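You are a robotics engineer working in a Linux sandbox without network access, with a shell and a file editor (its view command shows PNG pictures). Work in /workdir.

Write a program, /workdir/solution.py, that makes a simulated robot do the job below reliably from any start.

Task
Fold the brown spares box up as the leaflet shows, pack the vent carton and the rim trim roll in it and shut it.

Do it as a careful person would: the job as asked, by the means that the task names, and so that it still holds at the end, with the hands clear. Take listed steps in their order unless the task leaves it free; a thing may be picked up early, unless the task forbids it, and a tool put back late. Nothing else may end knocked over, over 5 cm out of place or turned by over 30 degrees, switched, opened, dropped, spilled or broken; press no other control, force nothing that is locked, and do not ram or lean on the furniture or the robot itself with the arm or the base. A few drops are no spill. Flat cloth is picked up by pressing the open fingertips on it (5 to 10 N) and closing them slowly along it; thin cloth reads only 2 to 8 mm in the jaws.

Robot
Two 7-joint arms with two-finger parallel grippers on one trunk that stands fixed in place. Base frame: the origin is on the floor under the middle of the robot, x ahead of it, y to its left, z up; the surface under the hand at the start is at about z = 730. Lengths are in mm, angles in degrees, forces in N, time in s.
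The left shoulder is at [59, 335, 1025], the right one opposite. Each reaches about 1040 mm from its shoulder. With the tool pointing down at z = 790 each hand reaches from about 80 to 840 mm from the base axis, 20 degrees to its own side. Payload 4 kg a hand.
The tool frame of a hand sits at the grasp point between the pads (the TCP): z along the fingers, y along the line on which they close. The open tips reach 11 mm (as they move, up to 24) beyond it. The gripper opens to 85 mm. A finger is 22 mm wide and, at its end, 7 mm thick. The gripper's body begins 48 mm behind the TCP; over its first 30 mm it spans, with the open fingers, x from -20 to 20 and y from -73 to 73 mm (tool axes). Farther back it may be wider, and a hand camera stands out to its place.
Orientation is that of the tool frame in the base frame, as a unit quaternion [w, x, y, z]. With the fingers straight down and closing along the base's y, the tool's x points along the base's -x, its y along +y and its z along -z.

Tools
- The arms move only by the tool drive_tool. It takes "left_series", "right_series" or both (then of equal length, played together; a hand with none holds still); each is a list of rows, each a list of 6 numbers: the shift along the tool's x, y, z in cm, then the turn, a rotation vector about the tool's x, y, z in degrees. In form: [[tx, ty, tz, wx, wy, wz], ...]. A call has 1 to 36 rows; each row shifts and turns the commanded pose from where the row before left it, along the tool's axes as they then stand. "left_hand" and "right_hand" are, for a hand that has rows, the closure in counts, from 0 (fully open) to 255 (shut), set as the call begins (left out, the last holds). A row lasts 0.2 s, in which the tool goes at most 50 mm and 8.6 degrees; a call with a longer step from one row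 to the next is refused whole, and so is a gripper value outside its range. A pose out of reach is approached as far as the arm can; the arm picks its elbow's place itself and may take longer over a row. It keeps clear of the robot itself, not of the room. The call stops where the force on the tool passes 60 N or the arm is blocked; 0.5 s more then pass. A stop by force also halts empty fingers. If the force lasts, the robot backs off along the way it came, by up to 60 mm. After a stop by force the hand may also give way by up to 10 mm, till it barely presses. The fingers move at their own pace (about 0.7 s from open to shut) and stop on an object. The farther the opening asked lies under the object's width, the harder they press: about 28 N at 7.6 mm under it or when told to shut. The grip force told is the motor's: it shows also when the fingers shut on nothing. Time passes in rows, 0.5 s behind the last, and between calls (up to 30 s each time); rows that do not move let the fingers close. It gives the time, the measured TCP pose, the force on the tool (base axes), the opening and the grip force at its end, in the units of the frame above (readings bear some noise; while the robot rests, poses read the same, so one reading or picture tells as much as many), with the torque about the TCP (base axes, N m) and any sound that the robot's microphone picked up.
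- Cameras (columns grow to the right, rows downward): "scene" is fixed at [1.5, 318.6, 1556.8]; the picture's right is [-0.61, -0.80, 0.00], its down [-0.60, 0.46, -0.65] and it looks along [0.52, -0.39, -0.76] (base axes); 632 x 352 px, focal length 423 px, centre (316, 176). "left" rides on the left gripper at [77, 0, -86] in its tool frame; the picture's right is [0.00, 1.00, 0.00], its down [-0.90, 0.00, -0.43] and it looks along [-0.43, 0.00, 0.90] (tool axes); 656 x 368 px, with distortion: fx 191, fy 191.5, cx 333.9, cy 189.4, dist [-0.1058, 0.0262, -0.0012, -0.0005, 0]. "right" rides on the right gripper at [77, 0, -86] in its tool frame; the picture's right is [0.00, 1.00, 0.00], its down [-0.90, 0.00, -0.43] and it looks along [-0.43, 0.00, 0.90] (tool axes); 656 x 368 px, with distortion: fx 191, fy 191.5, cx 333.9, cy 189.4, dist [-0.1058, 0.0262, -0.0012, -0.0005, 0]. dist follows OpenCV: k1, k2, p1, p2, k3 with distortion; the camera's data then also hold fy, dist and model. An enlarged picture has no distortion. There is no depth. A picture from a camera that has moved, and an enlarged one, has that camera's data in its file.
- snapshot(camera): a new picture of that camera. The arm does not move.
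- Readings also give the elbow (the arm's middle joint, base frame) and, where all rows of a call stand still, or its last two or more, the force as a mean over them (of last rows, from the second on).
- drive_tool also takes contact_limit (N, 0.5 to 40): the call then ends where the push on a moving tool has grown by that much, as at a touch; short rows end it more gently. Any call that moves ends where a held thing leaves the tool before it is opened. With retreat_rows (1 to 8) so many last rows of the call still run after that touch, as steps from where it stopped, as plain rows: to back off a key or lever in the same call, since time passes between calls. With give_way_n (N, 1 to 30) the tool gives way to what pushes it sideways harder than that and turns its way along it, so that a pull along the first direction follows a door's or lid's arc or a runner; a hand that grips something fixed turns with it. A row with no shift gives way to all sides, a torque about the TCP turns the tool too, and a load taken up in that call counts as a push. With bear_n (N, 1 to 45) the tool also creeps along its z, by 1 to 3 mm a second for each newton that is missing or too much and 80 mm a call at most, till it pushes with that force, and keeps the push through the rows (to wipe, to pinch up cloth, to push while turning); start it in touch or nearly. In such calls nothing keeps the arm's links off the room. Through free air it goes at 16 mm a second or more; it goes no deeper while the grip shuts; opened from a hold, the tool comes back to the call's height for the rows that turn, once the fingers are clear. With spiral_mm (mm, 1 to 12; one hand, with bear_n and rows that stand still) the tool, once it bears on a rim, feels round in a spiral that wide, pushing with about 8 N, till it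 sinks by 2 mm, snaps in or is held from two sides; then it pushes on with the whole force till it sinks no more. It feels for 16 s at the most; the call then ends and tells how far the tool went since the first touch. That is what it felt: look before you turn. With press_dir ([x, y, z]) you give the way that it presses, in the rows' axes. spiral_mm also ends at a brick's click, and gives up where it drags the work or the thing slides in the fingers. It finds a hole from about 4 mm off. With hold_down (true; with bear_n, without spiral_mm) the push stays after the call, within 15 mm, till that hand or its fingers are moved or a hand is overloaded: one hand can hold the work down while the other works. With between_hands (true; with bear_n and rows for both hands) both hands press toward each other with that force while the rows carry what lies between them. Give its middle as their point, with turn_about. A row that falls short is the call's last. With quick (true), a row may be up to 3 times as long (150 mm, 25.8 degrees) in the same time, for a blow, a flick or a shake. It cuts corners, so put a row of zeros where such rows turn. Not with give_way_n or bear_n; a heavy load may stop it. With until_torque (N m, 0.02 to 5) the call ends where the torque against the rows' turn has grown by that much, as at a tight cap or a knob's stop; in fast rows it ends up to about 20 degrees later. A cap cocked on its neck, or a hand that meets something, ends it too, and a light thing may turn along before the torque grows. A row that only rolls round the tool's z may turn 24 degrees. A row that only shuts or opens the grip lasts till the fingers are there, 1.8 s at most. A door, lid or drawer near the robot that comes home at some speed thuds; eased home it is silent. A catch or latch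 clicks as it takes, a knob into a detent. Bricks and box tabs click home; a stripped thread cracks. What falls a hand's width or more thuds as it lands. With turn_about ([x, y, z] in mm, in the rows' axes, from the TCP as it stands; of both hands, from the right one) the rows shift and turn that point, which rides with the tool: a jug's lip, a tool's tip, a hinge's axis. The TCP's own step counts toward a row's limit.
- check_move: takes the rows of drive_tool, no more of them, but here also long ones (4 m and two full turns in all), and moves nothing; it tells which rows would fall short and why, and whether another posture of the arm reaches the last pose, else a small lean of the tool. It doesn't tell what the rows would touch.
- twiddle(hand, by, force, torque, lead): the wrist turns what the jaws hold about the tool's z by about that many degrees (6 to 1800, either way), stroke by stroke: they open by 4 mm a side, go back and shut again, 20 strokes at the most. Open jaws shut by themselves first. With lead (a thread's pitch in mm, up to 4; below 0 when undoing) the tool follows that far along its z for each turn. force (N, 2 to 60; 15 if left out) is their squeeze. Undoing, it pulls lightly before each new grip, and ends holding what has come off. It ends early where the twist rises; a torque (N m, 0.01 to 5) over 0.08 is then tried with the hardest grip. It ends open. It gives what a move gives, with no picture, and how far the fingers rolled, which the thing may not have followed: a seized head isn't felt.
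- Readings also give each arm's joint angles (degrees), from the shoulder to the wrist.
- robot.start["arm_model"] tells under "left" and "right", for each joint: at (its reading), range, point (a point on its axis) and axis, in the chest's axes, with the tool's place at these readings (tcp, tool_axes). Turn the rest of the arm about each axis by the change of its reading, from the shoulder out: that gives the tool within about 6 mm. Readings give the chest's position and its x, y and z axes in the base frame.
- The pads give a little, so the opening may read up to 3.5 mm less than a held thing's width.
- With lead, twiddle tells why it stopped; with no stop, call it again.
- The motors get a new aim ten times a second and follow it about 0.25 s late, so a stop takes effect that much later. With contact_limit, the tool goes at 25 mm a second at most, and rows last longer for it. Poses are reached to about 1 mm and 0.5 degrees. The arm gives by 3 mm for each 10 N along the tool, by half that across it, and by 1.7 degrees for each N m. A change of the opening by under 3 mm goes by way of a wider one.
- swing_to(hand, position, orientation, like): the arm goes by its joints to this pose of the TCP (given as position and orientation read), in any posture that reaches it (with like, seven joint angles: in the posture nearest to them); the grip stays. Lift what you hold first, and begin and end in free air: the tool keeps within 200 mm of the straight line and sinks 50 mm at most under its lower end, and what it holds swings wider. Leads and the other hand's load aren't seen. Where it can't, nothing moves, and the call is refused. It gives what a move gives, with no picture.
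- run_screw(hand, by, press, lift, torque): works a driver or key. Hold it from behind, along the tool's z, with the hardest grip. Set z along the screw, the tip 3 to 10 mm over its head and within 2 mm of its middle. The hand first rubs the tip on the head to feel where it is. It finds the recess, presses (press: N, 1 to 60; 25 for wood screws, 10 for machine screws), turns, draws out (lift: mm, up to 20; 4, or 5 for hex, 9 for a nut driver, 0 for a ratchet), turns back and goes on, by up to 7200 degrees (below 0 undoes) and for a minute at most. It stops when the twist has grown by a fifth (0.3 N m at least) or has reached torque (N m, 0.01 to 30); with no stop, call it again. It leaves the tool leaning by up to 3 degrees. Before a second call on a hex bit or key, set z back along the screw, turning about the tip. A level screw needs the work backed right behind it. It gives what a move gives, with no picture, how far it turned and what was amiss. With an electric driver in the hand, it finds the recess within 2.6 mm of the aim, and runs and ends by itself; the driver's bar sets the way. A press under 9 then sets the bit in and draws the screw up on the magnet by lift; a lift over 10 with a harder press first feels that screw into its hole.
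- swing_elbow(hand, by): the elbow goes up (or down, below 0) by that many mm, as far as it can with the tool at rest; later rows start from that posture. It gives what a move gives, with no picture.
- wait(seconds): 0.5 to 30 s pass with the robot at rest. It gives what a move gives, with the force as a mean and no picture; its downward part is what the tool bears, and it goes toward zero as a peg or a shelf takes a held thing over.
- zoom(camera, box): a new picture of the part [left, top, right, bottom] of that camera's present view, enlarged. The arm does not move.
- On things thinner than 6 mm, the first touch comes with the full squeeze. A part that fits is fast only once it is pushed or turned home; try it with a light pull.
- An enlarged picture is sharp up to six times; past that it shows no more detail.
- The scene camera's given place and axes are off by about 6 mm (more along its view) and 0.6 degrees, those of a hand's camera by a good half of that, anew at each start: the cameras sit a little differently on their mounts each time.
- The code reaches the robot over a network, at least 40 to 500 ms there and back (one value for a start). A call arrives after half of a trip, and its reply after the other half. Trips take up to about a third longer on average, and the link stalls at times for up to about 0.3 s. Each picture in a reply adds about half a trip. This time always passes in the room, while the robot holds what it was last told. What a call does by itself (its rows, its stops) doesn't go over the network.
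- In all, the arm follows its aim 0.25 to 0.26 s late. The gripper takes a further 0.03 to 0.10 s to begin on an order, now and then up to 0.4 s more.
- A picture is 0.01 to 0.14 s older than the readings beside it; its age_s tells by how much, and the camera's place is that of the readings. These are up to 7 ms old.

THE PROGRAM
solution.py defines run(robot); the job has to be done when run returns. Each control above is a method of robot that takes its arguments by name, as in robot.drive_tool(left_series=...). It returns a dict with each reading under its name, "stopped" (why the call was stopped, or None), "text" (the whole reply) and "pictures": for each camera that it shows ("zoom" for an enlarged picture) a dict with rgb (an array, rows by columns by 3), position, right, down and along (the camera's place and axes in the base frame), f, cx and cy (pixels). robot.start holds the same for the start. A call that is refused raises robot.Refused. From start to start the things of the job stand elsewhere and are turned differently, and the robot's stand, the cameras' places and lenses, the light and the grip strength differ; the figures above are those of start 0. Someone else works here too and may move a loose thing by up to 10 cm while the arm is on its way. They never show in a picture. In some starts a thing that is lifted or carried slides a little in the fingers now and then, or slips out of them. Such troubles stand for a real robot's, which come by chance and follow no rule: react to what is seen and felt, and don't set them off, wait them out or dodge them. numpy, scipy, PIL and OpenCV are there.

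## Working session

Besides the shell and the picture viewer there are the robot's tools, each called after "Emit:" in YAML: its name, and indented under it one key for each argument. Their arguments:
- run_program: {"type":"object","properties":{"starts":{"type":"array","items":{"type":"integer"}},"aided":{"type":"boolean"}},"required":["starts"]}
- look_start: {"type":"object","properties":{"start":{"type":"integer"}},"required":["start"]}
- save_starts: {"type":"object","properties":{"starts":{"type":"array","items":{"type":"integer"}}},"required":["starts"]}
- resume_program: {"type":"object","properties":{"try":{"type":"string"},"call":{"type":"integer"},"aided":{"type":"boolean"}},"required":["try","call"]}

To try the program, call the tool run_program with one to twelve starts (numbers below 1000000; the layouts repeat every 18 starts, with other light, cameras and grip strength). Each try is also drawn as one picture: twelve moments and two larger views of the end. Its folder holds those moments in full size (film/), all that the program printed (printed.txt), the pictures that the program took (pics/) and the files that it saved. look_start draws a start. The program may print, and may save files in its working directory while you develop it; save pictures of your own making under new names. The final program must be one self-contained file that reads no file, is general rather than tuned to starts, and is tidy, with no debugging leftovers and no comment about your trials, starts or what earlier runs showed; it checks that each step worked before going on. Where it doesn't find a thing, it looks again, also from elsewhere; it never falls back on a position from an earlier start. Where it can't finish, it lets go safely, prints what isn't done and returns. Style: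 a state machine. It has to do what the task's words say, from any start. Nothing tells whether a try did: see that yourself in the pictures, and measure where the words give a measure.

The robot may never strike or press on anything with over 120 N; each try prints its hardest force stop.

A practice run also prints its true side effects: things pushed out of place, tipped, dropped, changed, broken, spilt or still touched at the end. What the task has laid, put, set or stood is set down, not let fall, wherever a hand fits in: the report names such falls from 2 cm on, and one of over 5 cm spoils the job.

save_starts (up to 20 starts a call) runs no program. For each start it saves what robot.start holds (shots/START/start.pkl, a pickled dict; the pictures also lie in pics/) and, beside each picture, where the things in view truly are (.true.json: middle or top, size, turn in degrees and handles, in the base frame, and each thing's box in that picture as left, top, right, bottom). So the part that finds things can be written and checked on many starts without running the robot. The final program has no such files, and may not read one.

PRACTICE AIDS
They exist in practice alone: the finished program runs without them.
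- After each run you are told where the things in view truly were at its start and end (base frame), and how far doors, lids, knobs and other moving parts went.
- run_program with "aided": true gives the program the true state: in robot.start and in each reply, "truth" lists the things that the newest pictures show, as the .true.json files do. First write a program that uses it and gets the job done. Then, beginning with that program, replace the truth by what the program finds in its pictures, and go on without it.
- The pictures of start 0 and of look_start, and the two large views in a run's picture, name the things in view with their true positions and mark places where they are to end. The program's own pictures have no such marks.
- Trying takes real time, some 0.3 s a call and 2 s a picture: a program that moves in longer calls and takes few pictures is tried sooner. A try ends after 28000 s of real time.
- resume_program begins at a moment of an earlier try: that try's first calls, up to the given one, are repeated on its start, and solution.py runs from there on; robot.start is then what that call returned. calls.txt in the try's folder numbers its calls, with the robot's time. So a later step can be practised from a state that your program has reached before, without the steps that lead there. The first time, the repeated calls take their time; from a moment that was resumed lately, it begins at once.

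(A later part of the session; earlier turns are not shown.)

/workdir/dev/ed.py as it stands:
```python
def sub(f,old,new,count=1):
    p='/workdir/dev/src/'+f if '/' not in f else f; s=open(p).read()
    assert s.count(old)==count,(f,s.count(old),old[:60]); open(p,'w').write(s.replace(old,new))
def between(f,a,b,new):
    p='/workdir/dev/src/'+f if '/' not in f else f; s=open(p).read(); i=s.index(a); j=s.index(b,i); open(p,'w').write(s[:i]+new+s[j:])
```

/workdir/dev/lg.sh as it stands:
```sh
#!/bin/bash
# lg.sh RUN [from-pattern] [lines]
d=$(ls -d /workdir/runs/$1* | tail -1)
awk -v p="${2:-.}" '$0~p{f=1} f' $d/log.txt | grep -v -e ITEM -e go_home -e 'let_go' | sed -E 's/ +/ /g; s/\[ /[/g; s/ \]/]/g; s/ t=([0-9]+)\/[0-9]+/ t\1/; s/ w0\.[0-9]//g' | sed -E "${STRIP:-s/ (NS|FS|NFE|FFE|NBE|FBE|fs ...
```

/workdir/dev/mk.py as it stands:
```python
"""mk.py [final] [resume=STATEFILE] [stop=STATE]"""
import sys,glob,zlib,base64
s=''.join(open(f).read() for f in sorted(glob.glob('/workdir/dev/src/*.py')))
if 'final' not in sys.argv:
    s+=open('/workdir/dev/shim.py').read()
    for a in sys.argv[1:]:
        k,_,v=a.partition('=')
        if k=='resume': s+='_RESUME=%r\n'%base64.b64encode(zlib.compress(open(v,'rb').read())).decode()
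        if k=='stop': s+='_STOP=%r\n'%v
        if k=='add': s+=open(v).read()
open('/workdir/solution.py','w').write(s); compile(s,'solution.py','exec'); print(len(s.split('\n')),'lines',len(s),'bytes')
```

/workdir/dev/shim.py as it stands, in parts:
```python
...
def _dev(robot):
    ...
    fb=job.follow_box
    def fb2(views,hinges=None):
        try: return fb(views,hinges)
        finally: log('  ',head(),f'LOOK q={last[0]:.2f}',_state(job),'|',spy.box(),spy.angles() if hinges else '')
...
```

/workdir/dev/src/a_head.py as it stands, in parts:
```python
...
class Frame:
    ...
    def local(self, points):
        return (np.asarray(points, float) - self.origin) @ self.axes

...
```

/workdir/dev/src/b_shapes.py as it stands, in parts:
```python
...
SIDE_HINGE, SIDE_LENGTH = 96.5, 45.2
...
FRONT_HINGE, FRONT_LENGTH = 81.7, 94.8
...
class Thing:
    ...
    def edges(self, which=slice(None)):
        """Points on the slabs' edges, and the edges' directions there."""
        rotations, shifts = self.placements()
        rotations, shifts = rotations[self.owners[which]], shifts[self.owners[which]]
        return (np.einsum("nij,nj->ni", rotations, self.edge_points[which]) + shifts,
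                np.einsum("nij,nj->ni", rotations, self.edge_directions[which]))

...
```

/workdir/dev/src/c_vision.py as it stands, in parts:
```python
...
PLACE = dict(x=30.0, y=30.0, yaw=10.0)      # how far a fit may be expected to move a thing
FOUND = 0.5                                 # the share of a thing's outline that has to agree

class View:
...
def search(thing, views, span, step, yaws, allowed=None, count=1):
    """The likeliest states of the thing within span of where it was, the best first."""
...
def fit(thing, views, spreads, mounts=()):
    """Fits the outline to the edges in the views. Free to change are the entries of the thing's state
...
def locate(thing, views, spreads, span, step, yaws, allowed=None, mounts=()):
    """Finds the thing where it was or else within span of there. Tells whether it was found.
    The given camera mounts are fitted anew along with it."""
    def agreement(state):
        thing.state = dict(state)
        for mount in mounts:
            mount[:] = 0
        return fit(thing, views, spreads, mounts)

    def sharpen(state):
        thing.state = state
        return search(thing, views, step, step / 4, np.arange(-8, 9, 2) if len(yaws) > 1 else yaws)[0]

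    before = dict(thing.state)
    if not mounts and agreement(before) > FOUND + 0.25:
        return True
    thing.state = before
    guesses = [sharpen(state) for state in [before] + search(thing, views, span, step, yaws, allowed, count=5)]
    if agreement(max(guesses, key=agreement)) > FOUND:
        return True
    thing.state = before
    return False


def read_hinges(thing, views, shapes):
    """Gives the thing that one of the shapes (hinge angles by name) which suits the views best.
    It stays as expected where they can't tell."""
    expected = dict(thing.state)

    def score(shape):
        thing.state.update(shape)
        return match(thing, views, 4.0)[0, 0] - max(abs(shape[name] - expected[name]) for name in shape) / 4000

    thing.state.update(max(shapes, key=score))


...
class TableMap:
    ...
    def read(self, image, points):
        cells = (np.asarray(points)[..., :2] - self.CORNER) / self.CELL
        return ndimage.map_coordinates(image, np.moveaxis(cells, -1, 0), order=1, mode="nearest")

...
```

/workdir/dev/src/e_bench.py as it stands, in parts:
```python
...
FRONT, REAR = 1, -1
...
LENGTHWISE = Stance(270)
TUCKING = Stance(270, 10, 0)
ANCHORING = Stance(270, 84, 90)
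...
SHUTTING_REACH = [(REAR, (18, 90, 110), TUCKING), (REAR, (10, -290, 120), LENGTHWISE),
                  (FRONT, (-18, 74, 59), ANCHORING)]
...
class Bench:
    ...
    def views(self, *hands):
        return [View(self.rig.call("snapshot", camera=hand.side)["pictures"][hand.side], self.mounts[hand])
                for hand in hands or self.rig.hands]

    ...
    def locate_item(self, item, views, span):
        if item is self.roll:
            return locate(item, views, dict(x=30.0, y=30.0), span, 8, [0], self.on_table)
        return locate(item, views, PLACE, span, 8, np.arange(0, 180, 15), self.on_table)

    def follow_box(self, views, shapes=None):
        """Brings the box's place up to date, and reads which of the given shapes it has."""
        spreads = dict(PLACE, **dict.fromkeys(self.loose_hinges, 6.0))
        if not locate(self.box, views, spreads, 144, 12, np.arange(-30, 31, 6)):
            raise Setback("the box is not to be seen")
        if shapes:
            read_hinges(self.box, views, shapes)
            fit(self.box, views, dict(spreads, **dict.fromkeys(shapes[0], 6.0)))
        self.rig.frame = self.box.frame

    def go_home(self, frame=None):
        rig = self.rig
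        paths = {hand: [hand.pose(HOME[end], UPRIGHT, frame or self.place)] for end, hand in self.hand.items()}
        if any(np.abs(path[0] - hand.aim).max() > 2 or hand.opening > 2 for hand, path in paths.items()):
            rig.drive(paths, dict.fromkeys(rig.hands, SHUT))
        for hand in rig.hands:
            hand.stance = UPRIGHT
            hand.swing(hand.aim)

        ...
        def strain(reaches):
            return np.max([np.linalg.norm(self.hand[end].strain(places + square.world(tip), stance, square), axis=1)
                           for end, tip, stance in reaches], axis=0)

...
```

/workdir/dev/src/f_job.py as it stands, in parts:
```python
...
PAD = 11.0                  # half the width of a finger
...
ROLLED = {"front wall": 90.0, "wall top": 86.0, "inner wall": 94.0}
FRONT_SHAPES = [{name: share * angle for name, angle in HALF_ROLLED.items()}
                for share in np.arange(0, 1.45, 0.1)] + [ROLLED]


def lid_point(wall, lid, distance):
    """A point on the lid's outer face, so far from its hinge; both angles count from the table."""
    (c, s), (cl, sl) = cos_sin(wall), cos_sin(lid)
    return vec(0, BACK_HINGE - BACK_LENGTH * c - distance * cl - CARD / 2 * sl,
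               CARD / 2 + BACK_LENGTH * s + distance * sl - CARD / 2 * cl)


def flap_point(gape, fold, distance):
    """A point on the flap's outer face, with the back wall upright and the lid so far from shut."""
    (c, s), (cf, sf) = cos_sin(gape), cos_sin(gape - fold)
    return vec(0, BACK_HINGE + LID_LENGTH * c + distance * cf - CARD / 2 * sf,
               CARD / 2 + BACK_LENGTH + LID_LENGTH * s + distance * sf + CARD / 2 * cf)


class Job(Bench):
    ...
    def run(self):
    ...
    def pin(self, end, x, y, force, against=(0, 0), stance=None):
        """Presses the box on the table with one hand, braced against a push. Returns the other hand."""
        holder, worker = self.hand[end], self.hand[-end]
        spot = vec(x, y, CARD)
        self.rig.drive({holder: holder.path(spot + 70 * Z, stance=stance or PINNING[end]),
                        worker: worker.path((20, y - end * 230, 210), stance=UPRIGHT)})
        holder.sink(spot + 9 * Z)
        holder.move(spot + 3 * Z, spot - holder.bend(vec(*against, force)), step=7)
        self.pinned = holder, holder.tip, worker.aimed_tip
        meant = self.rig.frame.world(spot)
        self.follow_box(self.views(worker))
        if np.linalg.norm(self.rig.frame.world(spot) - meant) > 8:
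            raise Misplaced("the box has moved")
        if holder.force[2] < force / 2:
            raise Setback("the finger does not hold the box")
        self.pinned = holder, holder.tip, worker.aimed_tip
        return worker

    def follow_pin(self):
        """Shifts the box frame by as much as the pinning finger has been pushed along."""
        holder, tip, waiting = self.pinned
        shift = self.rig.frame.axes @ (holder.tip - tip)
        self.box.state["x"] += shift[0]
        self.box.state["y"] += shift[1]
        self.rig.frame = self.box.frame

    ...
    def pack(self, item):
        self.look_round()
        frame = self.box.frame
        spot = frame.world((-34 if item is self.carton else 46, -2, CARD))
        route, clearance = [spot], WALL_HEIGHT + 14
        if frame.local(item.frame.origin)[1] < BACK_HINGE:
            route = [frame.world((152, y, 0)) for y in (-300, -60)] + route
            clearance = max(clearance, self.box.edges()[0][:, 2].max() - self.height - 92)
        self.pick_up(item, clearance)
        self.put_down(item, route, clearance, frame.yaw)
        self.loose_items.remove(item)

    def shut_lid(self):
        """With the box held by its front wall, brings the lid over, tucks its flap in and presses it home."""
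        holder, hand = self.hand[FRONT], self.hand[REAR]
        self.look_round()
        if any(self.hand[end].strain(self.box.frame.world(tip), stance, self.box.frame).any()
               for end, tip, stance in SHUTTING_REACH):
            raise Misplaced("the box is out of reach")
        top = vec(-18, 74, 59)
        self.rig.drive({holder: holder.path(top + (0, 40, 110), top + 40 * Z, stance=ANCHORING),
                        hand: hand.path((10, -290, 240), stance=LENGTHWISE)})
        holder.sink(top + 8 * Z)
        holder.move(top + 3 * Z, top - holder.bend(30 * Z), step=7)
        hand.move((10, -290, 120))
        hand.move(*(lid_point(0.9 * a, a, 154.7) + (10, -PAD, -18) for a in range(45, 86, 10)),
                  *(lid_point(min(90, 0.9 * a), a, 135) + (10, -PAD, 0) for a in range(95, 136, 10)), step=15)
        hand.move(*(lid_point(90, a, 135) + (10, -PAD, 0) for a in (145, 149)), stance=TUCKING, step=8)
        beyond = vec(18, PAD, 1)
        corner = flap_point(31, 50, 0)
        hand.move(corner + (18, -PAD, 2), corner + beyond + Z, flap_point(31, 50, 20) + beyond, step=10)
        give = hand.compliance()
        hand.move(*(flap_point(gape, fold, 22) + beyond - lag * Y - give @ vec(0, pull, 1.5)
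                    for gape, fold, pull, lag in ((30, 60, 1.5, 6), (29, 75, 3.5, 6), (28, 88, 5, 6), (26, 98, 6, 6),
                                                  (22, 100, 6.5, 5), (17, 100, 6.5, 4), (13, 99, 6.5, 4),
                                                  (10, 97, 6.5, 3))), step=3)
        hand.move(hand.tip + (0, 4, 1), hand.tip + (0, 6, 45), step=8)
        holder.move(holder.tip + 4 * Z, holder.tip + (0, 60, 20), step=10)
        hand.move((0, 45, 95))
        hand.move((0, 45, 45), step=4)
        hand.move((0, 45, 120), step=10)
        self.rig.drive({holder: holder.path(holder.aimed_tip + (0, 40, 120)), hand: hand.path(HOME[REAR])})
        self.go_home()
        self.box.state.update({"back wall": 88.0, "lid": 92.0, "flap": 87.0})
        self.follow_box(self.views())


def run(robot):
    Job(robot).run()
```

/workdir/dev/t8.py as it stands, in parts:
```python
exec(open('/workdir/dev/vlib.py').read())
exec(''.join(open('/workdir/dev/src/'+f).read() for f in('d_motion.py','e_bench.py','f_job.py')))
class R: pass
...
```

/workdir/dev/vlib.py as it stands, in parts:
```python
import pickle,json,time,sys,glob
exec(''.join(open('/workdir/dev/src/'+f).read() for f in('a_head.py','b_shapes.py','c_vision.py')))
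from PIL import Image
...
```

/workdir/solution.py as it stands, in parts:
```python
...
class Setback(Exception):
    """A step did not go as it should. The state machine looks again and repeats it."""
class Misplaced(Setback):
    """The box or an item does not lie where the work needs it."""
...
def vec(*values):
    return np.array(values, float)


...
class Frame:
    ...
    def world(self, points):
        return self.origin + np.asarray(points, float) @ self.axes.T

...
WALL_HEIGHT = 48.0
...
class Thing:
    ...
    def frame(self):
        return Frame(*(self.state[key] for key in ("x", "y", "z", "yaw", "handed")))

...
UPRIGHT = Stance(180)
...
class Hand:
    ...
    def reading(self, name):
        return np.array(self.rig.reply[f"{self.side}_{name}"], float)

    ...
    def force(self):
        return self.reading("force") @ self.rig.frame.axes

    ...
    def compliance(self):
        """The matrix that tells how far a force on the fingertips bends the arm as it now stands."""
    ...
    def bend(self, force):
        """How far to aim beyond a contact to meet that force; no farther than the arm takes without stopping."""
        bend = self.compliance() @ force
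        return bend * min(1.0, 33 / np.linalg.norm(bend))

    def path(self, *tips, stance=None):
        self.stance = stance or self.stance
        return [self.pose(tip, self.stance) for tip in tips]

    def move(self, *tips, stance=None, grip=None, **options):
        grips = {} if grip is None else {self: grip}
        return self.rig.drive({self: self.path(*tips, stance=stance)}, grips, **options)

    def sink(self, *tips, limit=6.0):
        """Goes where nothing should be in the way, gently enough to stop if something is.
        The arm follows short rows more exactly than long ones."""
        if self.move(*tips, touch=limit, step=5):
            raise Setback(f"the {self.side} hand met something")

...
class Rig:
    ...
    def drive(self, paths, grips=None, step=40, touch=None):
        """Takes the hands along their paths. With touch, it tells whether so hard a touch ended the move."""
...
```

```bash
cd /workdir; cat > /tmp/e1.py <<'EOF'
exec(open('/workdir/dev/ed.py').read())
between('f_job.py','    def shut_lid(self):','def run(robot):','''    def shut_lid(self):
        if self.read_lid() > TUCKED_GAPE:
            self.tuck_flap()
            if self.read_lid() > TUCKED_GAPE:
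                raise Setback("the flap did not stay in")
        hand = self.hand[REAR]
        self.rig.drive({hand: hand.path((0, 45, 110), stance=UPRIGHT),
                        self.hand[FRONT]: self.hand[FRONT].path((20, 260, 230))})
        hand.sink((0, 45, WALL_HEIGHT - 3), limit=12)
        hand.move(*[hand.aimed_tip] * 5, (0, 45, 110), step=10)
        self.box.state.update(LID_SHAPES[0])
        if self.read_lid() > 4:
            raise Setback("the lid does not stay shut")

    def read_lid(self):
        """Tells by what angle the lid gapes."""
        self.go_home()
        self.follow_box(self.views(), LID_SHAPES)
        return 180 - self.box.state["back wall"] - self.box.state["lid"]

    def tuck_flap(self):
        """With the box held by its front wall, brings the lid over and steers its flap in behind that wall."""
        def on_flap(gape, fold):
            # The pull on the flap draws the back wall out a little.
            return flap_point(gape, fold, 22) + beyond - (2 + gape / 7.5) * Y

        holder, hand = self.hand[FRONT], self.hand[REAR]
        if any(self.hand[end].strain(self.box.frame.world(tip), stance, self.box.frame).any()
               for end, tip, stance in SHUTTING_REACH):
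            raise Misplaced("the box is out of reach")
        top = vec(-18, 75, WALL_HEIGHT + 11)
        self.rig.drive({holder: holder.path(top + (0, 40, 110), top + 40 * Z, stance=ANCHORING),
                        hand: hand.path((20, -200, 260))})
        self.hold_down(holder, hand, top, 30 * Z)
        hand.move((10, -290, 240), (10, -290, 120), stance=LENGTHWISE)
        hand.move(*(lid_point(0.9 * a, a, 154.7) + (10, -PAD, -18) for a in range(45, 86, 10)),
                  *(lid_point(min(90, 0.9 * a), a, 135) + (10, -PAD, 0) for a in range(95, 136, 10)), step=15)
        hand.move(*(lid_point(90, a, 135) + (10, -PAD, 0) for a in (145, 149)), stance=TUCKING, step=8)
        beyond, fold = vec(18, PAD, 1), min(self.box.state["flap"], 60)
        corner = flap_point(31, fold, 0)
        hand.move(corner + (18, -PAD, 2), corner + beyond + Z, flap_point(31, fold, 20) + beyond, step=6)
        give = hand.compliance()
        hand.move(*(on_flap(gape, fold) - give @ vec(0, (fold - 50) / 8, 1.5)
                    for gape, fold in ((30, 65), (29, 75), (28, 88), (26, 98), (22, 103))), step=3)
        lag = hand.aimed_tip - hand.tip
        hand.move(*(on_flap(gape, fold) + lag for gape, fold in ((22, 103), (17, 103), (13, 102), (8.5, 98))), step=3)
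        # The finger leaves the flap sideways, or it would draw the lid up again.
        clear = vec(18, hand.tip[1] + 14, WALL_HEIGHT + 2)
        hand.move(clear, clear, step=3)
        hand.move(clear + (0, 4, 60), step=10)
        holder.move(holder.tip + 4 * Z, holder.tip + (0, 60, 20), step=10)
        self.rig.drive({holder: holder.path(holder.aimed_tip + (0, 40, 120)), hand: hand.path((20, 0, 230))})
        self.box.state.update(LID_SHAPES[4])


''')
between('f_job.py','        holder.sink(spot + 9 * Z)','    def follow_pin(self):','''        self.hold_down(holder, worker, spot, vec(*against, force))
        return worker

    def hold_down(self, holder, worker, spot, force):
        """Presses on that spot of the box, and has the worker look where the box then lies."""
        holder.sink(spot + 9 * Z)
        holder.move(spot + 3 * Z, spot - holder.bend(force), step=7)
        meant = self.rig.frame.world(spot)
        self.follow_box(self.views(worker))
        if np.linalg.norm(self.rig.frame.world(spot) - meant) > 8:
            raise Misplaced("the box has moved")
        if holder.force[2] < force[2] / 2:
            raise Setback("the finger does not hold the box")
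        self.pinned = holder, holder.tip, worker.aimed_tip

''')
sub('f_job.py','''                for share in np.arange(0, 1.45, 0.1)] + [ROLLED]
''','''                for share in np.arange(0, 1.45, 0.1)] + [ROLLED]

# The shapes that the lid rests in: from shut to tucked in loosely, and open.
TUCKED_GAPE = 15
LID_SHAPES = ([{"back wall": 87.0, "lid": 93.0 - gape, "flap": 87.0} for gape in range(0, 15, 2)]
              + [{"back wall": wall, "lid": lid, "flap": 55.0} for wall, lid in ((83.0, 68.0), (70.0, 55.0))]
              + [{"back wall": wall, "lid": lid, "flap": 53.0} for lid in (45.0, 30.0, 15.0, 0.0) for wall in (52.0, 42.0)])
''')
between('e_bench.py','    def follow_box(self, views, shapes=None):','    def go_home','''    def follow_box(self, views, shapes=()):
        """Brings the box's place up to date, and reads which of the given shapes it has."""
        box, before, readings = self.box, self.box.state, []
        spreads = dict(PLACE, **dict.fromkeys(self.loose_hinges, 6.0))
        for guess in [{}, *shapes[:1], *shapes[-1:]]:
            box.state = dict(before, **guess)
            agreement = locate(box, views, spreads, 144, 12, np.arange(-30, 31, 6))
            if agreement and shapes:
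                read_hinges(box, views, shapes)
                agreement = fit(box, views, dict(spreads, **dict.fromkeys(shapes[0], 6.0)))
            readings.append((agreement, box.state))
            if agreement > SURE:
                break
        agreement, box.state = max(readings, key=lambda reading: reading[0])
        if agreement < FOUND:
            box.state = before
            raise Setback("the box is not to be seen")
        self.rig.frame = box.frame

''')
sub('c_vision.py','''FOUND = 0.5                                 # the share of a thing's outline that has to agree''','''FOUND, SURE = 0.5, 0.75                     # the share of a thing's outline that has to agree''')
between('c_vision.py','    before = dict(thing.state)\n    if not mounts','def read_hinges','''    before = dict(thing.state)
    share = 0.0 if mounts else agreement(before)
    if share < SURE:
        thing.state = before
        guesses = [sharpen(state) for state in [before] + search(thing, views, span, step, yaws, allowed, count=5)]
        share = agreement(max(guesses, key=agreement))
    if share < FOUND:
        thing.state = before
        return 0.0
    return share


''')
sub('c_vision.py','''Finds the thing where it was or else within span of there. Tells whether it was found.
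    The given camera mounts are fitted anew along with it.''','''Finds the thing where it was or else within span of there. Tells what share of its outline agrees,
    or 0 if it is not found. The given camera mounts are fitted anew along with it.''')
EOF
cat dev/ed.py; python3 /tmp/e1.py; sed -i 's/def fb2(views,hinges=None)/def fb2(views,hinges=())/' dev/shim.py; python3 dev/mk.py resume=runs/046_start4/state_161.pkl; python3 -c "import ast;ast.parse(open('solution.py').read())"; sed -n '1,3p;300,312p' runs/046_start4/calls.txt | cut -c1-120; wc -l runs/046_start4/calls.txt; grep -n "t=598" runs/046_start4/log.txt | cut -c1-100
```

```text
def sub(f,old,new,count=1):
    p='/workdir/dev/src/'+f if '/' not in f else f; s=open(p).read()
    assert s.count(old)==count,(f,s.count(old),old[:60]); open(p,'w').write(s.replace(old,new))
def between(f,a,b,new):
    p='/workdir/dev/src/'+f if '/' not in f else f; s=open(p).read(); i=s.index(a); j=s.index(b,i); open(p,'w').write(s[:i]+new+s[j:])
1564 lines 448669 bytes
1 2.0 s drive_tool
2 18.7 s swing_to
3 21.3 s swing_to
300 584.8 s drive_tool
301 586.3 s drive_tool
302 589.8 s drive_tool
303 593.3 s drive_tool
304 594.6 s drive_tool
305 596.3 s drive_tool
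306 598.5 s drive_tool
307 600.1 s drive_tool
308 601.0 s swing_to
309 601.9 s swing_to
310 602.1 s snapshot
311 602.5 s snapshot
312 610.8 s drive_tool
332 runs/046_start4/calls.txt
152:   [161] t=598/310 put_down l [508.  -11.6 225.5] e[ 0.6  0.  -2. ] F[0.1 0.3 0.7] w70.2 NS=90? 
153:== [161] t=598/310 shut the lid | NS=90? FS=90 NFE=90 FFE=90? NBE=87 FBE=86 FW=89 WT=94 IW=86 BW
```

Emit:
resume_program:
  try: "046_start4"
  call: 306
  aided: true

```text
start 4: the program ran to its end; ended at 676 s after 37 calls; force stops 0; side effects: none; picture: runs/047_start4/film.png
truly, at the start (base frame, mm): brown spares box middle [466.0, -7.0, 731.0], turned 174.0 degrees; vent carton middle [385.0, 251.0, 744.0], turned 99.0 degrees; brown spares box inside top [466.0, -9.0, 733.0], turned 174.0 degrees; rim trim roll middle [594.0, 234.0, 740.0], turned 11.0 degrees; brown spares box inner wall middle [482.0, 147.0, 731.0], turned to 0.0 degrees (shut 90.0, open 0.0); brown spares box back wall middle [456.0, -111.0, 731.0], turned to -0.0 degrees (shut 90.0, open 0.0); brown spares box wall top middle [479.0, 122.0, 731.0], turned to -0.0 degrees (shut 90.0, open 0.0); brown spares box front wall middle [477.0, 96.0, 731.0], turned to -0.0 degrees (shut 90.0, open 0.0); brown spares box lid middle [446.0, -210.0, 731.0], turned to 0.0 degrees (shut 90.0, open 0.0); brown spares box right back ear middle [337.0, -98.0, 731.0], turned to 0.0 degrees (shut 90.0, open 0.0); brown spares box left front ear middle [595.0, 87.0, 731.0], turned to -0.0 degrees (shut 90.0, open 0.0); brown spares box left back ear middle [574.0, -123.0, 731.0], turned to 0.0 degrees (shut 90.0, open 0.0); brown spares box right side middle [348.0, 5.0, 731.0], turned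 to 0.0 degrees (shut 90.0, open 0.0); brown spares box right lid wing middle [337.0, -201.0, 731.0], turned to 0.0 degrees (shut 90.0, open 0.0); brown spares box left side middle [585.0, -19.0, 731.0], turned to 0.0 degrees (shut 90.0, open 0.0); brown spares box left lid wing middle [554.0, -224.0, 731.0], turned to 0.0 degrees (shut 90.0, open 0.0)
truly, at the end (base frame, mm): brown spares box inside top [462.0, -13.0, 733.0], turned 179.0 degrees; brown spares box wall top middle [464.0, 68.0, 776.0], turned to 92.2 degrees (shut 90.0, open 0.0); brown spares box front wall middle [464.0, 71.0, 754.0], turned to 89.4 degrees (shut 90.0, open 0.0); brown spares box inner wall middle [464.0, 64.0, 754.0], turned to 86.9 degrees (shut 90.0, open 0.0); brown spares box lid flap middle [464.0, 59.0, 755.0], turned to 85.6 degrees (shut 90.0, open 0.0); brown spares box back wall middle [460.0, -93.0, 754.0], turned to 87.3 degrees (shut 90.0, open 0.0); brown spares box lid middle [462.0, -18.0, 775.0], turned to 94.0 degrees (shut 90.0, open 0.0); brown spares box left side middle [559.0, -13.0, 754.0], turned to 89.6 degrees (shut 90.0, open 0.0); brown spares box right lid wing middle [372.0, -13.0, 757.0], turned to 96.5 degrees (shut 90.0, open 0.0); brown spares box right side middle [365.0, -9.0, 754.0], turned to 89.5 degrees (shut 90.0, open 0.0); spares box leaflet middle [777.0, -168.0, 863.0], turned -94.0 degrees
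truly, parts that move: brown spares box inner wall turns from 90 (shut) to 0 (open) degrees: 0 at the start, 0 to 109.4 on the way, 86.9 at the end; brown spares box back wall turns from 90 (shut) to 0 (open) degrees: -0 at the start, -1.1 to 90.6 on the way, 87.3 at the end; brown spares box wall top turns from 90 (shut) to 0 (open) degrees: -0 at the start, -0 to 98 on the way, 92.2 at the end; brown spares box front wall turns from 90 (shut) to 0 (open) degrees: -0 at the start, -0.1 to 90.6 on the way, 89.4 at the end; brown spares box lid turns from 90 (shut) to 0 (open) degrees: 0 at the start, -0.5 to 94 on the way, 94 at the end; brown spares box right back ear turns from 90 (shut) to 0 (open) degrees: 0 at the start, 0 to 90.1 on the way, 89.4 at the end; brown spares box left front ear turns from 90 (shut) to 0 (open) degrees: -0 at the start, -0 to 92.2 on the way, 89.6 at the end; brown spares box left back ear turns from 90 (shut) to 0 (open) degrees: 0 at the start, 0 to 90.1 on the way, 89.3 at the end
The box is packed and shut.
```

```bash
cd /workdir; dev/lg.sh 047 'shut the lid' 80
```

```text
== [3] t597 shut the lid | FW=89 WT=92 IW=87 BW=41 NW=99 FWg=99 FL=52 box [462.0, -10.0, 731.0] 179.0 0 | est (461.4,-11.5,729.6) -0.9 fw=89 wt=86 iw=94 bw=44 l=-2 f=53 fw=101 nw=100
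 [8] t601 LOOK q=0.93 est (462.3,-11.5,729.6) -1.0 fw=89 wt=86 iw=94 bw=43 l=-2 f=53 fw=101 nw=100 | box [462.0, -10.0, 731.0] 179.0 0 FW=89 WT=92 IW=87 BW=41 NW=99 FWg=99 FL=52
 [9] t607 tuck_flap l [-17.5 73.8 98.9] e[0.5 -1.2 -0.1] F[1.5 0.1 -0.3] r [19. -199.9 259.6] e[-1. 0.1 -0.4] F[0.1 -0.2 0.3] FW=89 WT=92 IW=87 BW=41 NW=99? FWg=99 FL=52
 [10] t609 hold_down l [-18.3 75.4 67.7] e[-0.3 0.4 -0.3] F[-0.4 -0.4 -0.7] FW=89 WT=92 IW=87 BW=41 NW=99? FWg=99 FL=52
 [11] t610 hold_down l [-18. 76. 59.] e[-2.9 -1.1 16.3] F[-0.7 0.5 29.5] FW=90 WT=92 IW=87 BW=41 NW=99? FWg=99 FL=52
 [12] t610 LOOK q=0.98 est (461.9,-12.4,729.6) -1.0 fw=89 wt=86 iw=94 bw=44 l=-3 f=54 fw=101 nw=100 | box [462.0, -10.0, 731.0] 179.0 0 
 [14] t621 tuck_flap r [10.7 -290.5 120.4] e[0.7 -0.5 0.4] F[-0. 0.2 0.4] FW=90 WT=92 IW=87 BW=41 NW=99 FWg=99 FL=52
 [15] t627 tuck_flap r [8.7 1.5 143.7] e[-1.3 -0.3 0.9] F[0.1 -1.4 1.1] FW=90 WT=92 IW=87 BW=91 LID=43 NW=99 FWg=99 FL=51
 [16] t629 tuck_flap r [9.4 22.3 117.8] e[-0.6 -0. 0.6] F[0.5 -0.2 0.6] FW=90 WT=92 IW=87 BW=91 LID=58 NW=99 FWg=99 FL=51
 [17] t632 tuck_flap r [17.8 80.2 120.4] e[-0.2 0.4 0.5] F[0.3 0.8 0.9] FW=90 WT=92 IW=87 BW=90 LID=59 NW=99 FWg=99 FL=51
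 [18] t636 tuck_flap r [17.5 71.4 85.2] e[-1.5 5.1 4.1] F[-0.1 9.6 3.8] FW=90 WT=92 IW=87 BW=85 LID=74 NW=98 FWg=98 FL=111
 [19] t640 tuck_flap r [17.2 81.5 48.7] e[-2.3 7.1 4.9] F[-0.3 10.7 3.9] FW=90 WT=92 IW=87 BW=86 LID=86 NW=96 FWg=96 FL=97
 [20] t642 tuck_flap r [16.5 94.2 50.9] e[-1.5 -1.3 0.9] F[-0.9 -0.3 -0.7] FW=89 WT=92 IW=87 BW=87 LID=86 NW=96 FWg=96 FL=90
 [21] t645 tuck_flap r [17.3 98.8 109.4] e[-0.7 -0.6 -0.6] F[-0.2 0.5 -0.6] FW=89 WT=92 IW=87 BW=87 LID=86 NW=96 FWg=96 FL=90
 [22] t648 tuck_flap l [-17.7 136.4 78.6] e[-0. -0.5 -0.4] F[-0.4 0.5 0.4] FW=89 WT=92 IW=87 BW=87 LID=86 NW=96 FWg=96 FL=90
 [23] t649 tuck_flap l [-18.2 176.4 199.5] e[-0.6 -0.4 0.5] F[-0.8 0.3 -0.2] r [20.8 -1.7 228.5] e[0.8 -1.7 -1.5] F[0.3 -0.4 0.9] FW=89 WT=92 IW=87 BW=87 LID=86 NW=96 FWg=96 FL=90
 [29] t661 LOOK q=0.90 est (462.7,-10.5,729.6) -1.4 fw=89 wt=86 iw=94 bw=84 l=89 f=87 fw=102 nw=100 | box [462.0, -11.0, 731.0] 179.0 0 FW=89 WT=92 IW=87 BW=87 LID=86 NW=96 FWg=96? FL=90
 [30] t664 shut_lid r [2.2 45.4 109.7] e[2.2 0.4 -0.3] F[-0.1 -0.3 -0.9] l [19.1 260.9 229.7] e[-0.9 0.9 -0.3] F[-0.1 0.2 -0.1] FW=89 WT=92 IW=87 BW=87 LID=86 NW=96 FWg=96? FL=90
 [31] t668 shut_lid r [0.1 44.2 46.1] e[0.1 -0.8 1.1] F[0.2 0.3 -0.1] FW=89 WT=92 IW=87 BW=87 LID=94 NW=96 FWg=96? FL=86
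 [32] t671 shut_lid r [0. 46. 111.4] e[0. 1. 1.4] F[-0.1 0.1 0.1] FW=89 WT=92 IW=87 BW=87 LID=94 NW=96 FWg=96? FL=86
 [37] t675 LOOK q=0.91 est (462.3,-12.1,729.6) -1.4 fw=89 wt=86 iw=94 bw=87 l=90 f=87 fw=102 nw=100 | box [462.0, -11.0, 731.0] 179.0 0 FW=89 WT=92 IW=87 BW=87 LID=94 NW=96 FWg=96? FL=86
== END [37] t675 [] FW=89 WT=92 IW=87 BW=87 LID=94 NW=96 FWg=96? FL=86 box [462.0, -11.0, 731.0] 179.0 0 | est (462.3,-12.1,729.6) -1.4 fw=89 wt=86 iw=94 bw=87 l=90 f=87 fw=102 nw=100
```

View /workdir/runs/047_start4/film.png

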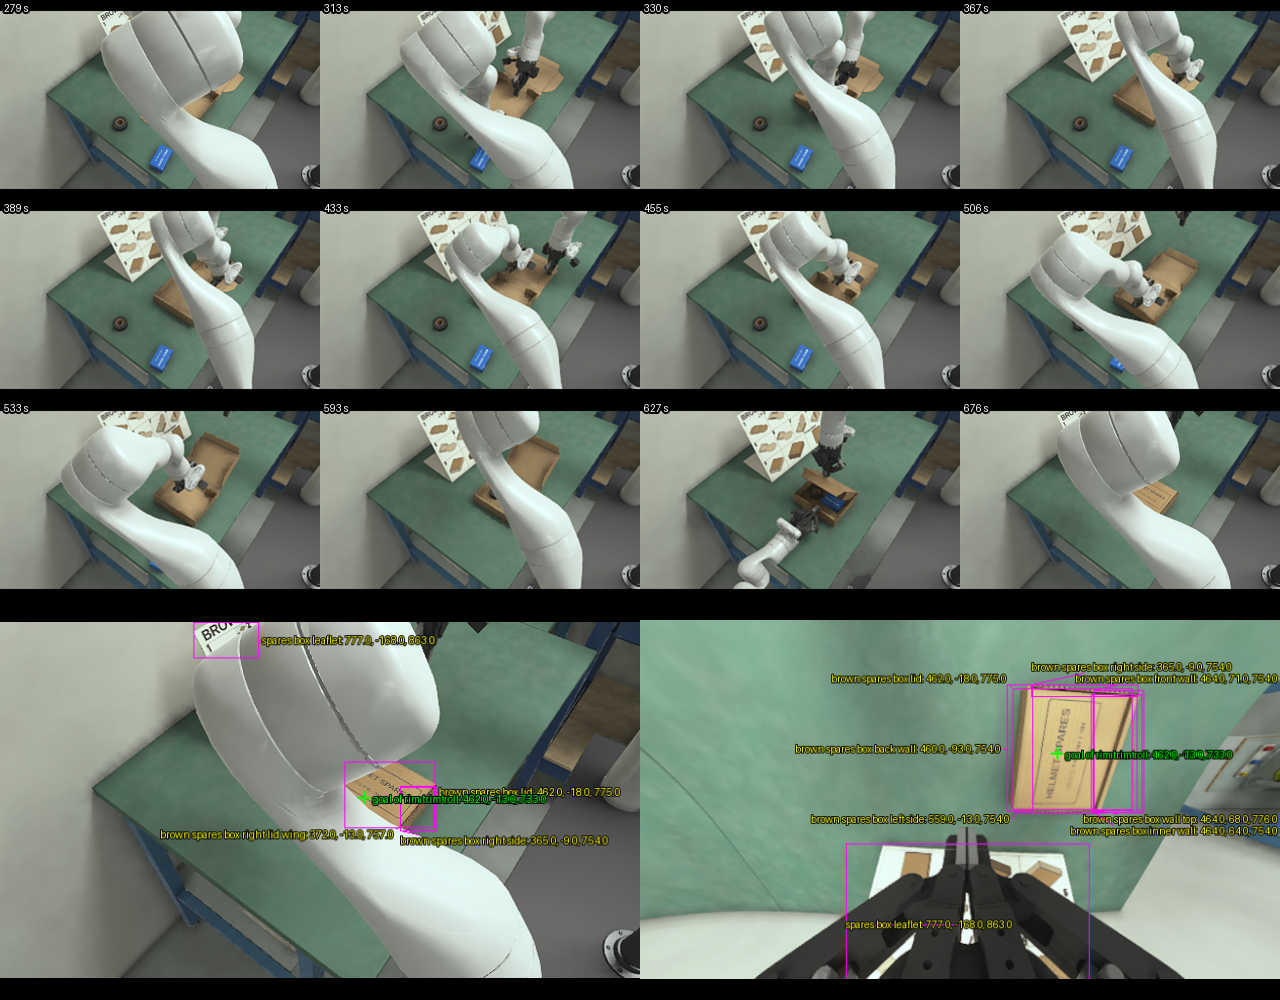

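```bash
cd /workdir; cat > /tmp/e1.py <<'EOF'
exec(open('/workdir/dev/ed.py').read())
sub('f_job.py','(26, 98), (22, 103))','(26, 96), (22, 101))')
sub('f_job.py','((22, 103), (17, 103), (13, 102), (8.5, 98))','((22, 101), (17, 102), (13, 101), (8.5, 98))')
between('f_job.py','    def shut_lid(self):','    def tuck_flap(self):','''    def shut_lid(self):
        self.go_home()
        self.follow_box(self.views(), LID_SHAPES)
        if self.gape() > TUCKED_GAPE:
            self.tuck_flap()
            self.go_home()
            self.follow_box(self.views(), LID_SHAPES)
        if self.gape() > TUCKED_GAPE:
            raise Setback("the flap did not stay in")
        hand, other = self.hand[REAR], self.hand[FRONT]
        self.rig.drive({hand: hand.path((0, 45, 110)), other: other.path((20, 260, 230))})
        hand.sink((0, 45, WALL_HEIGHT - 3), limit=12)
        hand.move(*[hand.aimed_tip] * 5, (0, 45, 150), step=10)
        # A gape shows best from low down at the side.
        self.rig.drive({hand: hand.path((-80, -110, 150)), other: other.path((-80, 130, 150))})
        self.box.state.update(LID_SHAPES[0])
        self.follow_box(self.views(), LID_SHAPES)
        if self.gape() > 5:
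            raise Setback("the lid does not stay shut")
        self.go_home()

    def gape(self):
        return 180 - self.box.state["back wall"] - self.box.state["lid"]

''')
sub('f_job.py','''        self.loose_items.remove(item)
''','''        views = self.views(self.rig.left)
        self.follow_box(views)
        if not self.locate_item(item, views, 128) or not self.in_box(item):
            raise Setback(f"the {item.slabs[0].name} is not in the box")
        self.loose_items.remove(item)

    def in_box(self, item):
        return np.all(np.abs(self.box.frame.local(item.edges()[0])[:, :2]) < (SIDE_HINGE, FRONT_HINGE))
''')
EOF
python3 /tmp/e1.py; python3 dev/mk.py
```

```text
1574 lines 78576 bytes
```

Emit:
run_program:
  starts: [6,1,2]
  aided: true

```text
start 6: the program ran to its end; ended at 738 s after 469 calls; force stops 0; side effects: none; picture: runs/048_start6/film.png
truly, at the start (base frame, mm): brown spares box middle [477.0, -307.0, 731.0], turned 35.0 degrees; vent carton middle [401.0, 122.0, 744.0], turned 129.0 degrees; brown spares box inside top [476.0, -306.0, 733.0], turned 35.0 degrees; rim trim roll middle [531.0, 2.0, 740.0], turned 153.0 degrees; brown spares box inner wall middle [565.0, -435.0, 731.0], turned to 0.0 degrees (shut 90.0, open 0.0); brown spares box wall top middle [551.0, -414.0, 731.0], turned to -0.0 degrees (shut 90.0, open 0.0); brown spares box front wall middle [536.0, -393.0, 731.0], turned to -0.0 degrees (shut 90.0, open 0.0); brown spares box left front ear middle [440.0, -463.0, 731.0], turned to -0.0 degrees (shut 90.0, open 0.0); brown spares box right front ear middle [635.0, -327.0, 731.0], turned to -0.0 degrees (shut 90.0, open 0.0); brown spares box left side middle [379.0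, -375.0, 731.0], turned to 0.0 degrees (shut 90.0, open 0.0); brown spares box right side middle [575.0, -239.0, 731.0], turned to 0.0 degrees (shut 90.0, open 0.0); brown spares box right lid wing middle [449.0, -76.0, 731.0], turned to 0.0 degrees (shut 90.0, open 0.0); brown spares box back wall middle [417.0, -222.0, 731.0], turned to -0.0 degrees (shut 90.0, open 0.0); brown spares box left back ear middle [320.0, -290.0, 731.0], turned to 0.0 degrees (shut 90.0, open 0.0); brown spares box right back ear middle [515.0, -154.0, 731.0], turned to 0.0 degrees (shut 90.0, open 0.0); spares box leaflet middle [771.0, -170.0, 863.0], turned -82.0 degrees
truly, at the end (base frame, mm): brown spares box middle [421.0, -139.0, 731.0], turned 0.0 degrees; vent carton middle [386.0, -134.0, 747.0], turned 0.0 degrees; brown spares box inside top [421.0, -138.0, 733.0], turned 0.0 degrees; rim trim roll middle [468.0, -134.0, 743.0], turned -88.0 degrees; brown spares box lid flap middle [421.0, 90.0, 880.0], turned to 50.9 degrees (shut 90.0, open 0.0); brown spares box right lid wing middle [510.0, 25.0, 826.0], turned to 98.5 degrees (shut 90.0, open 0.0); brown spares box lid middle [421.0, 34.0, 812.0], turned to 0.0 degrees (shut 90.0, open 0.0); brown spares box left lid wing middle [331.0, 24.0, 826.0], turned to 97.2 degrees (shut 90.0, open 0.0); brown spares box wall top middle [421.0, -218.0, 777.0], turned to 90.3 degrees (shut 90.0, open 0.0); brown spares box front wall middle [421.0, -221.0, 754.0], turned to 89.4 degrees (shut 90.0, open 0.0); brown spares box inner wall middle [421.0, -214.0, 754.0], turned to 88.8 degrees (shut 90.0, open 0.0); brown spares box back wall middle [421.0, -41.0, 746.0], turned to 41.2 degrees (shut 90.0, open 0.0); brown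 spares box right back ear middle [492.0, -60.0, 754.0], turned to 86.2 degrees (shut 90.0, open 0.0); brown spares box left back ear middle [349.0, -60.0, 754.0], turned to 86.5 degrees (shut 90.0, open 0.0); brown spares box right side middle [517.0, -139.0, 754.0], turned to 90.2 degrees (shut 90.0, open 0.0); brown spares box left side middle [324.0, -140.0, 754.0], turned to 89.4 degrees (shut 90.0, open 0.0)
truly, parts that move: brown spares box inner wall turns from 90 (shut) to 0 (open) degrees: 0 at the start, 0 to 108.4 on the way, 88.8 at the end; brown spares box wall top turns from 90 (shut) to 0 (open) degrees: -0 at the start, -0 to 95.4 on the way, 90.3 at the end; brown spares box front wall turns from 90 (shut) to 0 (open) degrees: -0 at the start, -0.1 to 89.9 on the way, 89.4 at the end; brown spares box left front ear turns from 90 (shut) to 0 (open) degrees: -0 at the start, -23.3 to 167.1 on the way, 89.6 at the end; brown spares box right front ear turns from 90 (shut) to 0 (open) degrees: -0 at the start, -48.3 to 164.3 on the way, 89.6 at the end; brown spares box left side turns from 90 (shut) to 0 (open) degrees: 0 at the start, 0 to 144.4 on the way, 89.4 at the end; brown spares box right side turns from 90 (shut) to 0 (open) degrees: 0 at the start, 0 to 151.6 on the way, 90.2 at the end; brown spares box right lid wing turns from 90 (shut) to 0 (open) degrees: 0 at the start, 0 to 172 on the way, 98.5 at the end
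fold the far side: the things are not where the work needs them
pack the rim trim roll: the roll is not between the fingers
recover: the left hand fell short of its aim
recover: the left hand fell short of its aim
shut the lid: the box is out of reach
shut the lid: the box is out of reach
shut the lid: the box is out of reach
shut the lid: the box is out of reach
shut the lid: the box is out of reach
shut the lid: the box is out of reach
shut the lid: the box is out of reach
shut the lid: the box is out of reach
shut the lid: the box is out of reach
Not done: shut the lid

start 1: the program ran to its end; ended at 458 s after 229 calls; force stops 0; side effects: none; picture: runs/048_start1/film.png
truly, at the start (base frame, mm): brown spares box middle [492.0, -99.0, 731.0], turned -168.0 degrees; vent carton middle [487.0, 254.0, 744.0], turned -104.0 degrees; brown spares box inside top [492.0, -100.0, 733.0], turned -168.0 degrees; rim trim roll middle [557.0, 155.0, 740.0], turned 30.0 degrees; brown spares box back wall middle [514.0, -201.0, 731.0], turned to -0.0 degrees (shut 90.0, open 0.0); brown spares box lid middle [534.0, -298.0, 731.0], turned to 0.0 degrees (shut 90.0, open 0.0); brown spares box left back ear middle [630.0, -175.0, 731.0], turned to 0.0 degrees (shut 90.0, open 0.0); brown spares box right back ear middle [397.0, -225.0, 731.0], turned to 0.0 degrees (shut 90.0, open 0.0); brown spares box left side middle [609.0, -74.0, 731.0], turned to 0.0 degrees (shut 90.0, open 0.0); brown spares box right side middle [376.0, -124.0, 731.0], turned to 0.0 degrees (shut 90.0, open 0.0); brown spares box left lid wing middle [642.0, -278.0, 731.0], turned to 0.0 degrees (shut 90.0, open 0.0); brown spares box right lid wing middle [428.0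, -323.0, 731.0], turned to 0.0 degrees (shut 90.0, open 0.0); brown spares box front wall middle [470.0, 3.0, 731.0], turned to -0.0 degrees (shut 90.0, open 0.0); brown spares box lid flap middle [554.0, -390.0, 731.0], turned to 0.0 degrees (shut 90.0, open 0.0); brown spares box wall top middle [465.0, 29.0, 731.0], turned to -0.0 degrees (shut 90.0, open 0.0); brown spares box left front ear middle [586.0, 30.0, 731.0], turned to -0.0 degrees (shut 90.0, open 0.0)
truly, at the end (base frame, mm): brown spares box middle [488.0, -96.0, 731.0], turned -180.0 degrees; vent carton middle [487.0, 254.0, 744.0], turned -104.0 degrees; brown spares box inside top [488.0, -98.0, 733.0], turned -180.0 degrees; rim trim roll middle [557.0, 155.0, 740.0], turned 30.0 degrees; brown spares box inner wall middle [487.0, -8.0, 784.0], turned to 43.3 degrees (shut 90.0, open 0.0); brown spares box wall top middle [487.0, 12.0, 770.0], turned to 56.4 degrees (shut 90.0, open 0.0); brown spares box front wall middle [487.0, 0.0, 749.0], turned to 51.0 degrees (shut 90.0, open 0.0); brown spares box right front ear middle [418.0, -18.0, 755.0], turned to 88.4 degrees (shut 90.0, open 0.0); brown spares box right back ear middle [416.0, -175.0, 755.0], turned to 89.1 degrees (shut 90.0, open 0.0); brown spares box lid middle [489.0, -300.0, 732.0], turned to -0.1 degrees (shut 90.0, open 0.0); brown spares box back wall middle [489.0, -201.0, 732.0], turned to 0.1 degrees (shut 90.0, open 0.0); brown spares box left front ear middle [556.0, -16.0, 754.0], turned to 86.8 degrees (shut 90.0, open 0.0); brown spares box left back ear middle [560.0, -176.0, 754.0], turned to 86.0 degrees (shut 90.0, open 0.0); brown spares box right lid wing middle [380.0, -303.0, 732.0], turned to 0.2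 degrees (shut 90.0, open 0.0); brown spares box left lid wing middle [598.0, -302.0, 732.0], turned to 0.2 degrees (shut 90.0, open 0.0); brown spares box lid flap middle [490.0, -394.0, 732.0], turned to 0.2 degrees (shut 90.0, open 0.0)
truly, parts that move: brown spares box back wall turns from 90 (shut) to 0 (open) degrees: -0 at the start, -0 to 1.8 on the way, 0.1 at the end; brown spares box lid turns from 90 (shut) to 0 (open) degrees: 0 at the start, -0.2 to 0 on the way, -0.1 at the end; brown spares box left back ear turns from 90 (shut) to 0 (open) degrees: 0 at the start, -40.1 to 166.4 on the way, 86 at the end; brown spares box right back ear turns from 90 (shut) to 0 (open) degrees: 0 at the start, -26.3 to 167.1 on the way, 89.1 at the end; brown spares box left side turns from 90 (shut) to 0 (open) degrees: 0 at the start, 0 to 149.4 on the way, 89.5 at the end; brown spares box right side turns from 90 (shut) to 0 (open) degrees: 0 at the start, 0 to 145.5 on the way, 87.2 at the end; brown spares box left lid wing turns from 90 (shut) to 0 (open) degrees: 0 at the start, 0 to 0.2 on the way, 0.2 at the end; brown spares box right lid wing turns from 90 (shut) to 0 (open) degrees: 0 at the start, 0 to 0.3 on the way, 0.2 at the end
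fold the far side: the things are not where the work needs them
roll the front wall: the inner wall did not come down
roll the front wall: the front wall slipped from under the finger
roll the front wall: the front wall slipped from under the finger
roll the front wall: the front wall slipped from under the finger
Not done: roll the front wall, fold the far wing, fold the near wing, fold the flap, raise the back wall, pack the vent carton, pack the rim trim roll, shut the lid

start 2: the program ran to its end; ended at 485 s after 247 calls; force stops 0; side effects: none; picture: runs/048_start2/film.png
truly, at the start (base frame, mm): brown spares box middle [332.0, -251.0, 731.0], turned -172.0 degrees; vent carton middle [423.0, 69.0, 744.0], turned -100.0 degrees; brown spares box inside top [332.0, -253.0, 733.0], turned -172.0 degrees; rim trim roll middle [508.0, -41.0, 740.0], turned 122.0 degrees; brown spares box left lid wing middle [470.0, -439.0, 731.0], turned to 0.0 degrees (shut 90.0, open 0.0); brown spares box left back ear middle [465.0, -337.0, 731.0], turned to 0.0 degrees (shut 90.0, open 0.0); brown spares box lid middle [361.0, -452.0, 731.0], turned to 0.0 degrees (shut 90.0, open 0.0); brown spares box back wall middle [347.0, -354.0, 731.0], turned to -0.0 degrees (shut 90.0, open 0.0); brown spares box lid flap middle [375.0, -546.0, 731.0], turned to 0.0 degrees (shut 90.0, open 0.0); brown spares box left side middle [450.0, -234.0, 731.0], turned to 0.0 degrees (shut 90.0, open 0.0); brown spares box right lid wing middle [254.0, -471.0, 731.0], turned to 0.0 degrees (shut 90.0, open 0.0); spares box leaflet middle [730.0, -229.0, 863.0], turned -92.0 degrees; brown spares box right back ear middle [229.0, -371.0, 731.0], turned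 to 0.0 degrees (shut 90.0, open 0.0); brown spares box left front ear middle [435.0, -128.0, 731.0], turned to -0.0 degrees (shut 90.0, open 0.0); brown spares box right side middle [214.0, -268.0, 731.0], turned to 0.0 degrees (shut 90.0, open 0.0); brown spares box inner wall middle [310.0, -97.0, 731.0], turned to 0.0 degrees (shut 90.0, open 0.0)
truly, at the end (base frame, mm): brown spares box middle [428.0, -185.0, 731.0], turned -179.0 degrees; vent carton middle [423.0, 69.0, 744.0], turned -100.0 degrees; brown spares box inside top [428.0, -187.0, 733.0], turned -179.0 degrees; rim trim roll middle [541.0, 58.0, 740.0], turned 122.0 degrees; brown spares box inner wall middle [427.0, -97.0, 783.0], turned to 45.9 degrees (shut 90.0, open 0.0); brown spares box wall top middle [427.0, -77.0, 770.0], turned to 56.2 degrees (shut 90.0, open 0.0); brown spares box front wall middle [427.0, -89.0, 749.0], turned to 51.1 degrees (shut 90.0, open 0.0); brown spares box right back ear middle [356.0, -266.0, 755.0], turned to 86.3 degrees (shut 90.0, open 0.0); brown spares box right front ear middle [358.0, -107.0, 756.0], turned to 87.4 degrees (shut 90.0, open 0.0); brown spares box lid middle [430.0, -389.0, 732.0], turned to -0.2 degrees (shut 90.0, open 0.0); brown spares box back wall middle [429.0, -290.0, 732.0], turned to 0.1 degrees (shut 90.0, open 0.0); brown spares box left front ear middle [496.0, -104.0, 755.0], turned to 85.6 degrees (shut 90.0, open 0.0); brown spares box left back ear middle [501.0, -265.0, 755.0], turned to 85.7 degrees (shut 90.0, open 0.0); brown spares box right lid wing middle [321.0, -393.0, 732.0], turned to 0.1 degrees (shut 90.0, open 0.0); brown spares box left lid wing middle [539.0, -390.0, 732.0], turned to 0.4 degrees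 (shut 90.0, open 0.0); brown spares box right side middle [330.0, -186.0, 754.0], turned to 86.8 degrees (shut 90.0, open 0.0)
truly, parts that move: brown spares box left lid wing turns from 90 (shut) to 0 (open) degrees: 0 at the start, 0 to 0.5 on the way, 0.4 at the end; brown spares box left back ear turns from 90 (shut) to 0 (open) degrees: 0 at the start, -27.9 to 166.2 on the way, 85.7 at the end; brown spares box lid turns from 90 (shut) to 0 (open) degrees: 0 at the start, -0.2 to 0 on the way, -0.2 at the end; brown spares box back wall turns from 90 (shut) to 0 (open) degrees: -0 at the start, -0 to 1.7 on the way, 0.1 at the end; brown spares box lid flap turns from 90 (shut) to 0 (open) degrees: 0 at the start, 0 to 0.4 on the way, 0.3 at the end; brown spares box left side turns from 90 (shut) to 0 (open) degrees: 0 at the start, 0 to 146.6 on the way, 87.9 at the end; brown spares box right lid wing turns from 90 (shut) to 0 (open) degrees: 0 at the start, 0 to 0.2 on the way, 0.1 at the end; brown spares box right back ear turns from 90 (shut) to 0 (open) degrees: 0 at the start, -24.5 to 167.2 on the way, 86.3 at the end
fold the far side: the things are not where the work needs them
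roll the front wall: the inner wall did not come down
roll the front wall: the front wall slipped from under the finger
roll the front wall: the front wall slipped from under the finger
roll the front wall: the front wall slipped from under the finger
Not done: roll the front wall, fold the far wing, fold the near wing, fold the flap, raise the back wall, pack the vent carton, pack the rim trim roll, shut the lid
```

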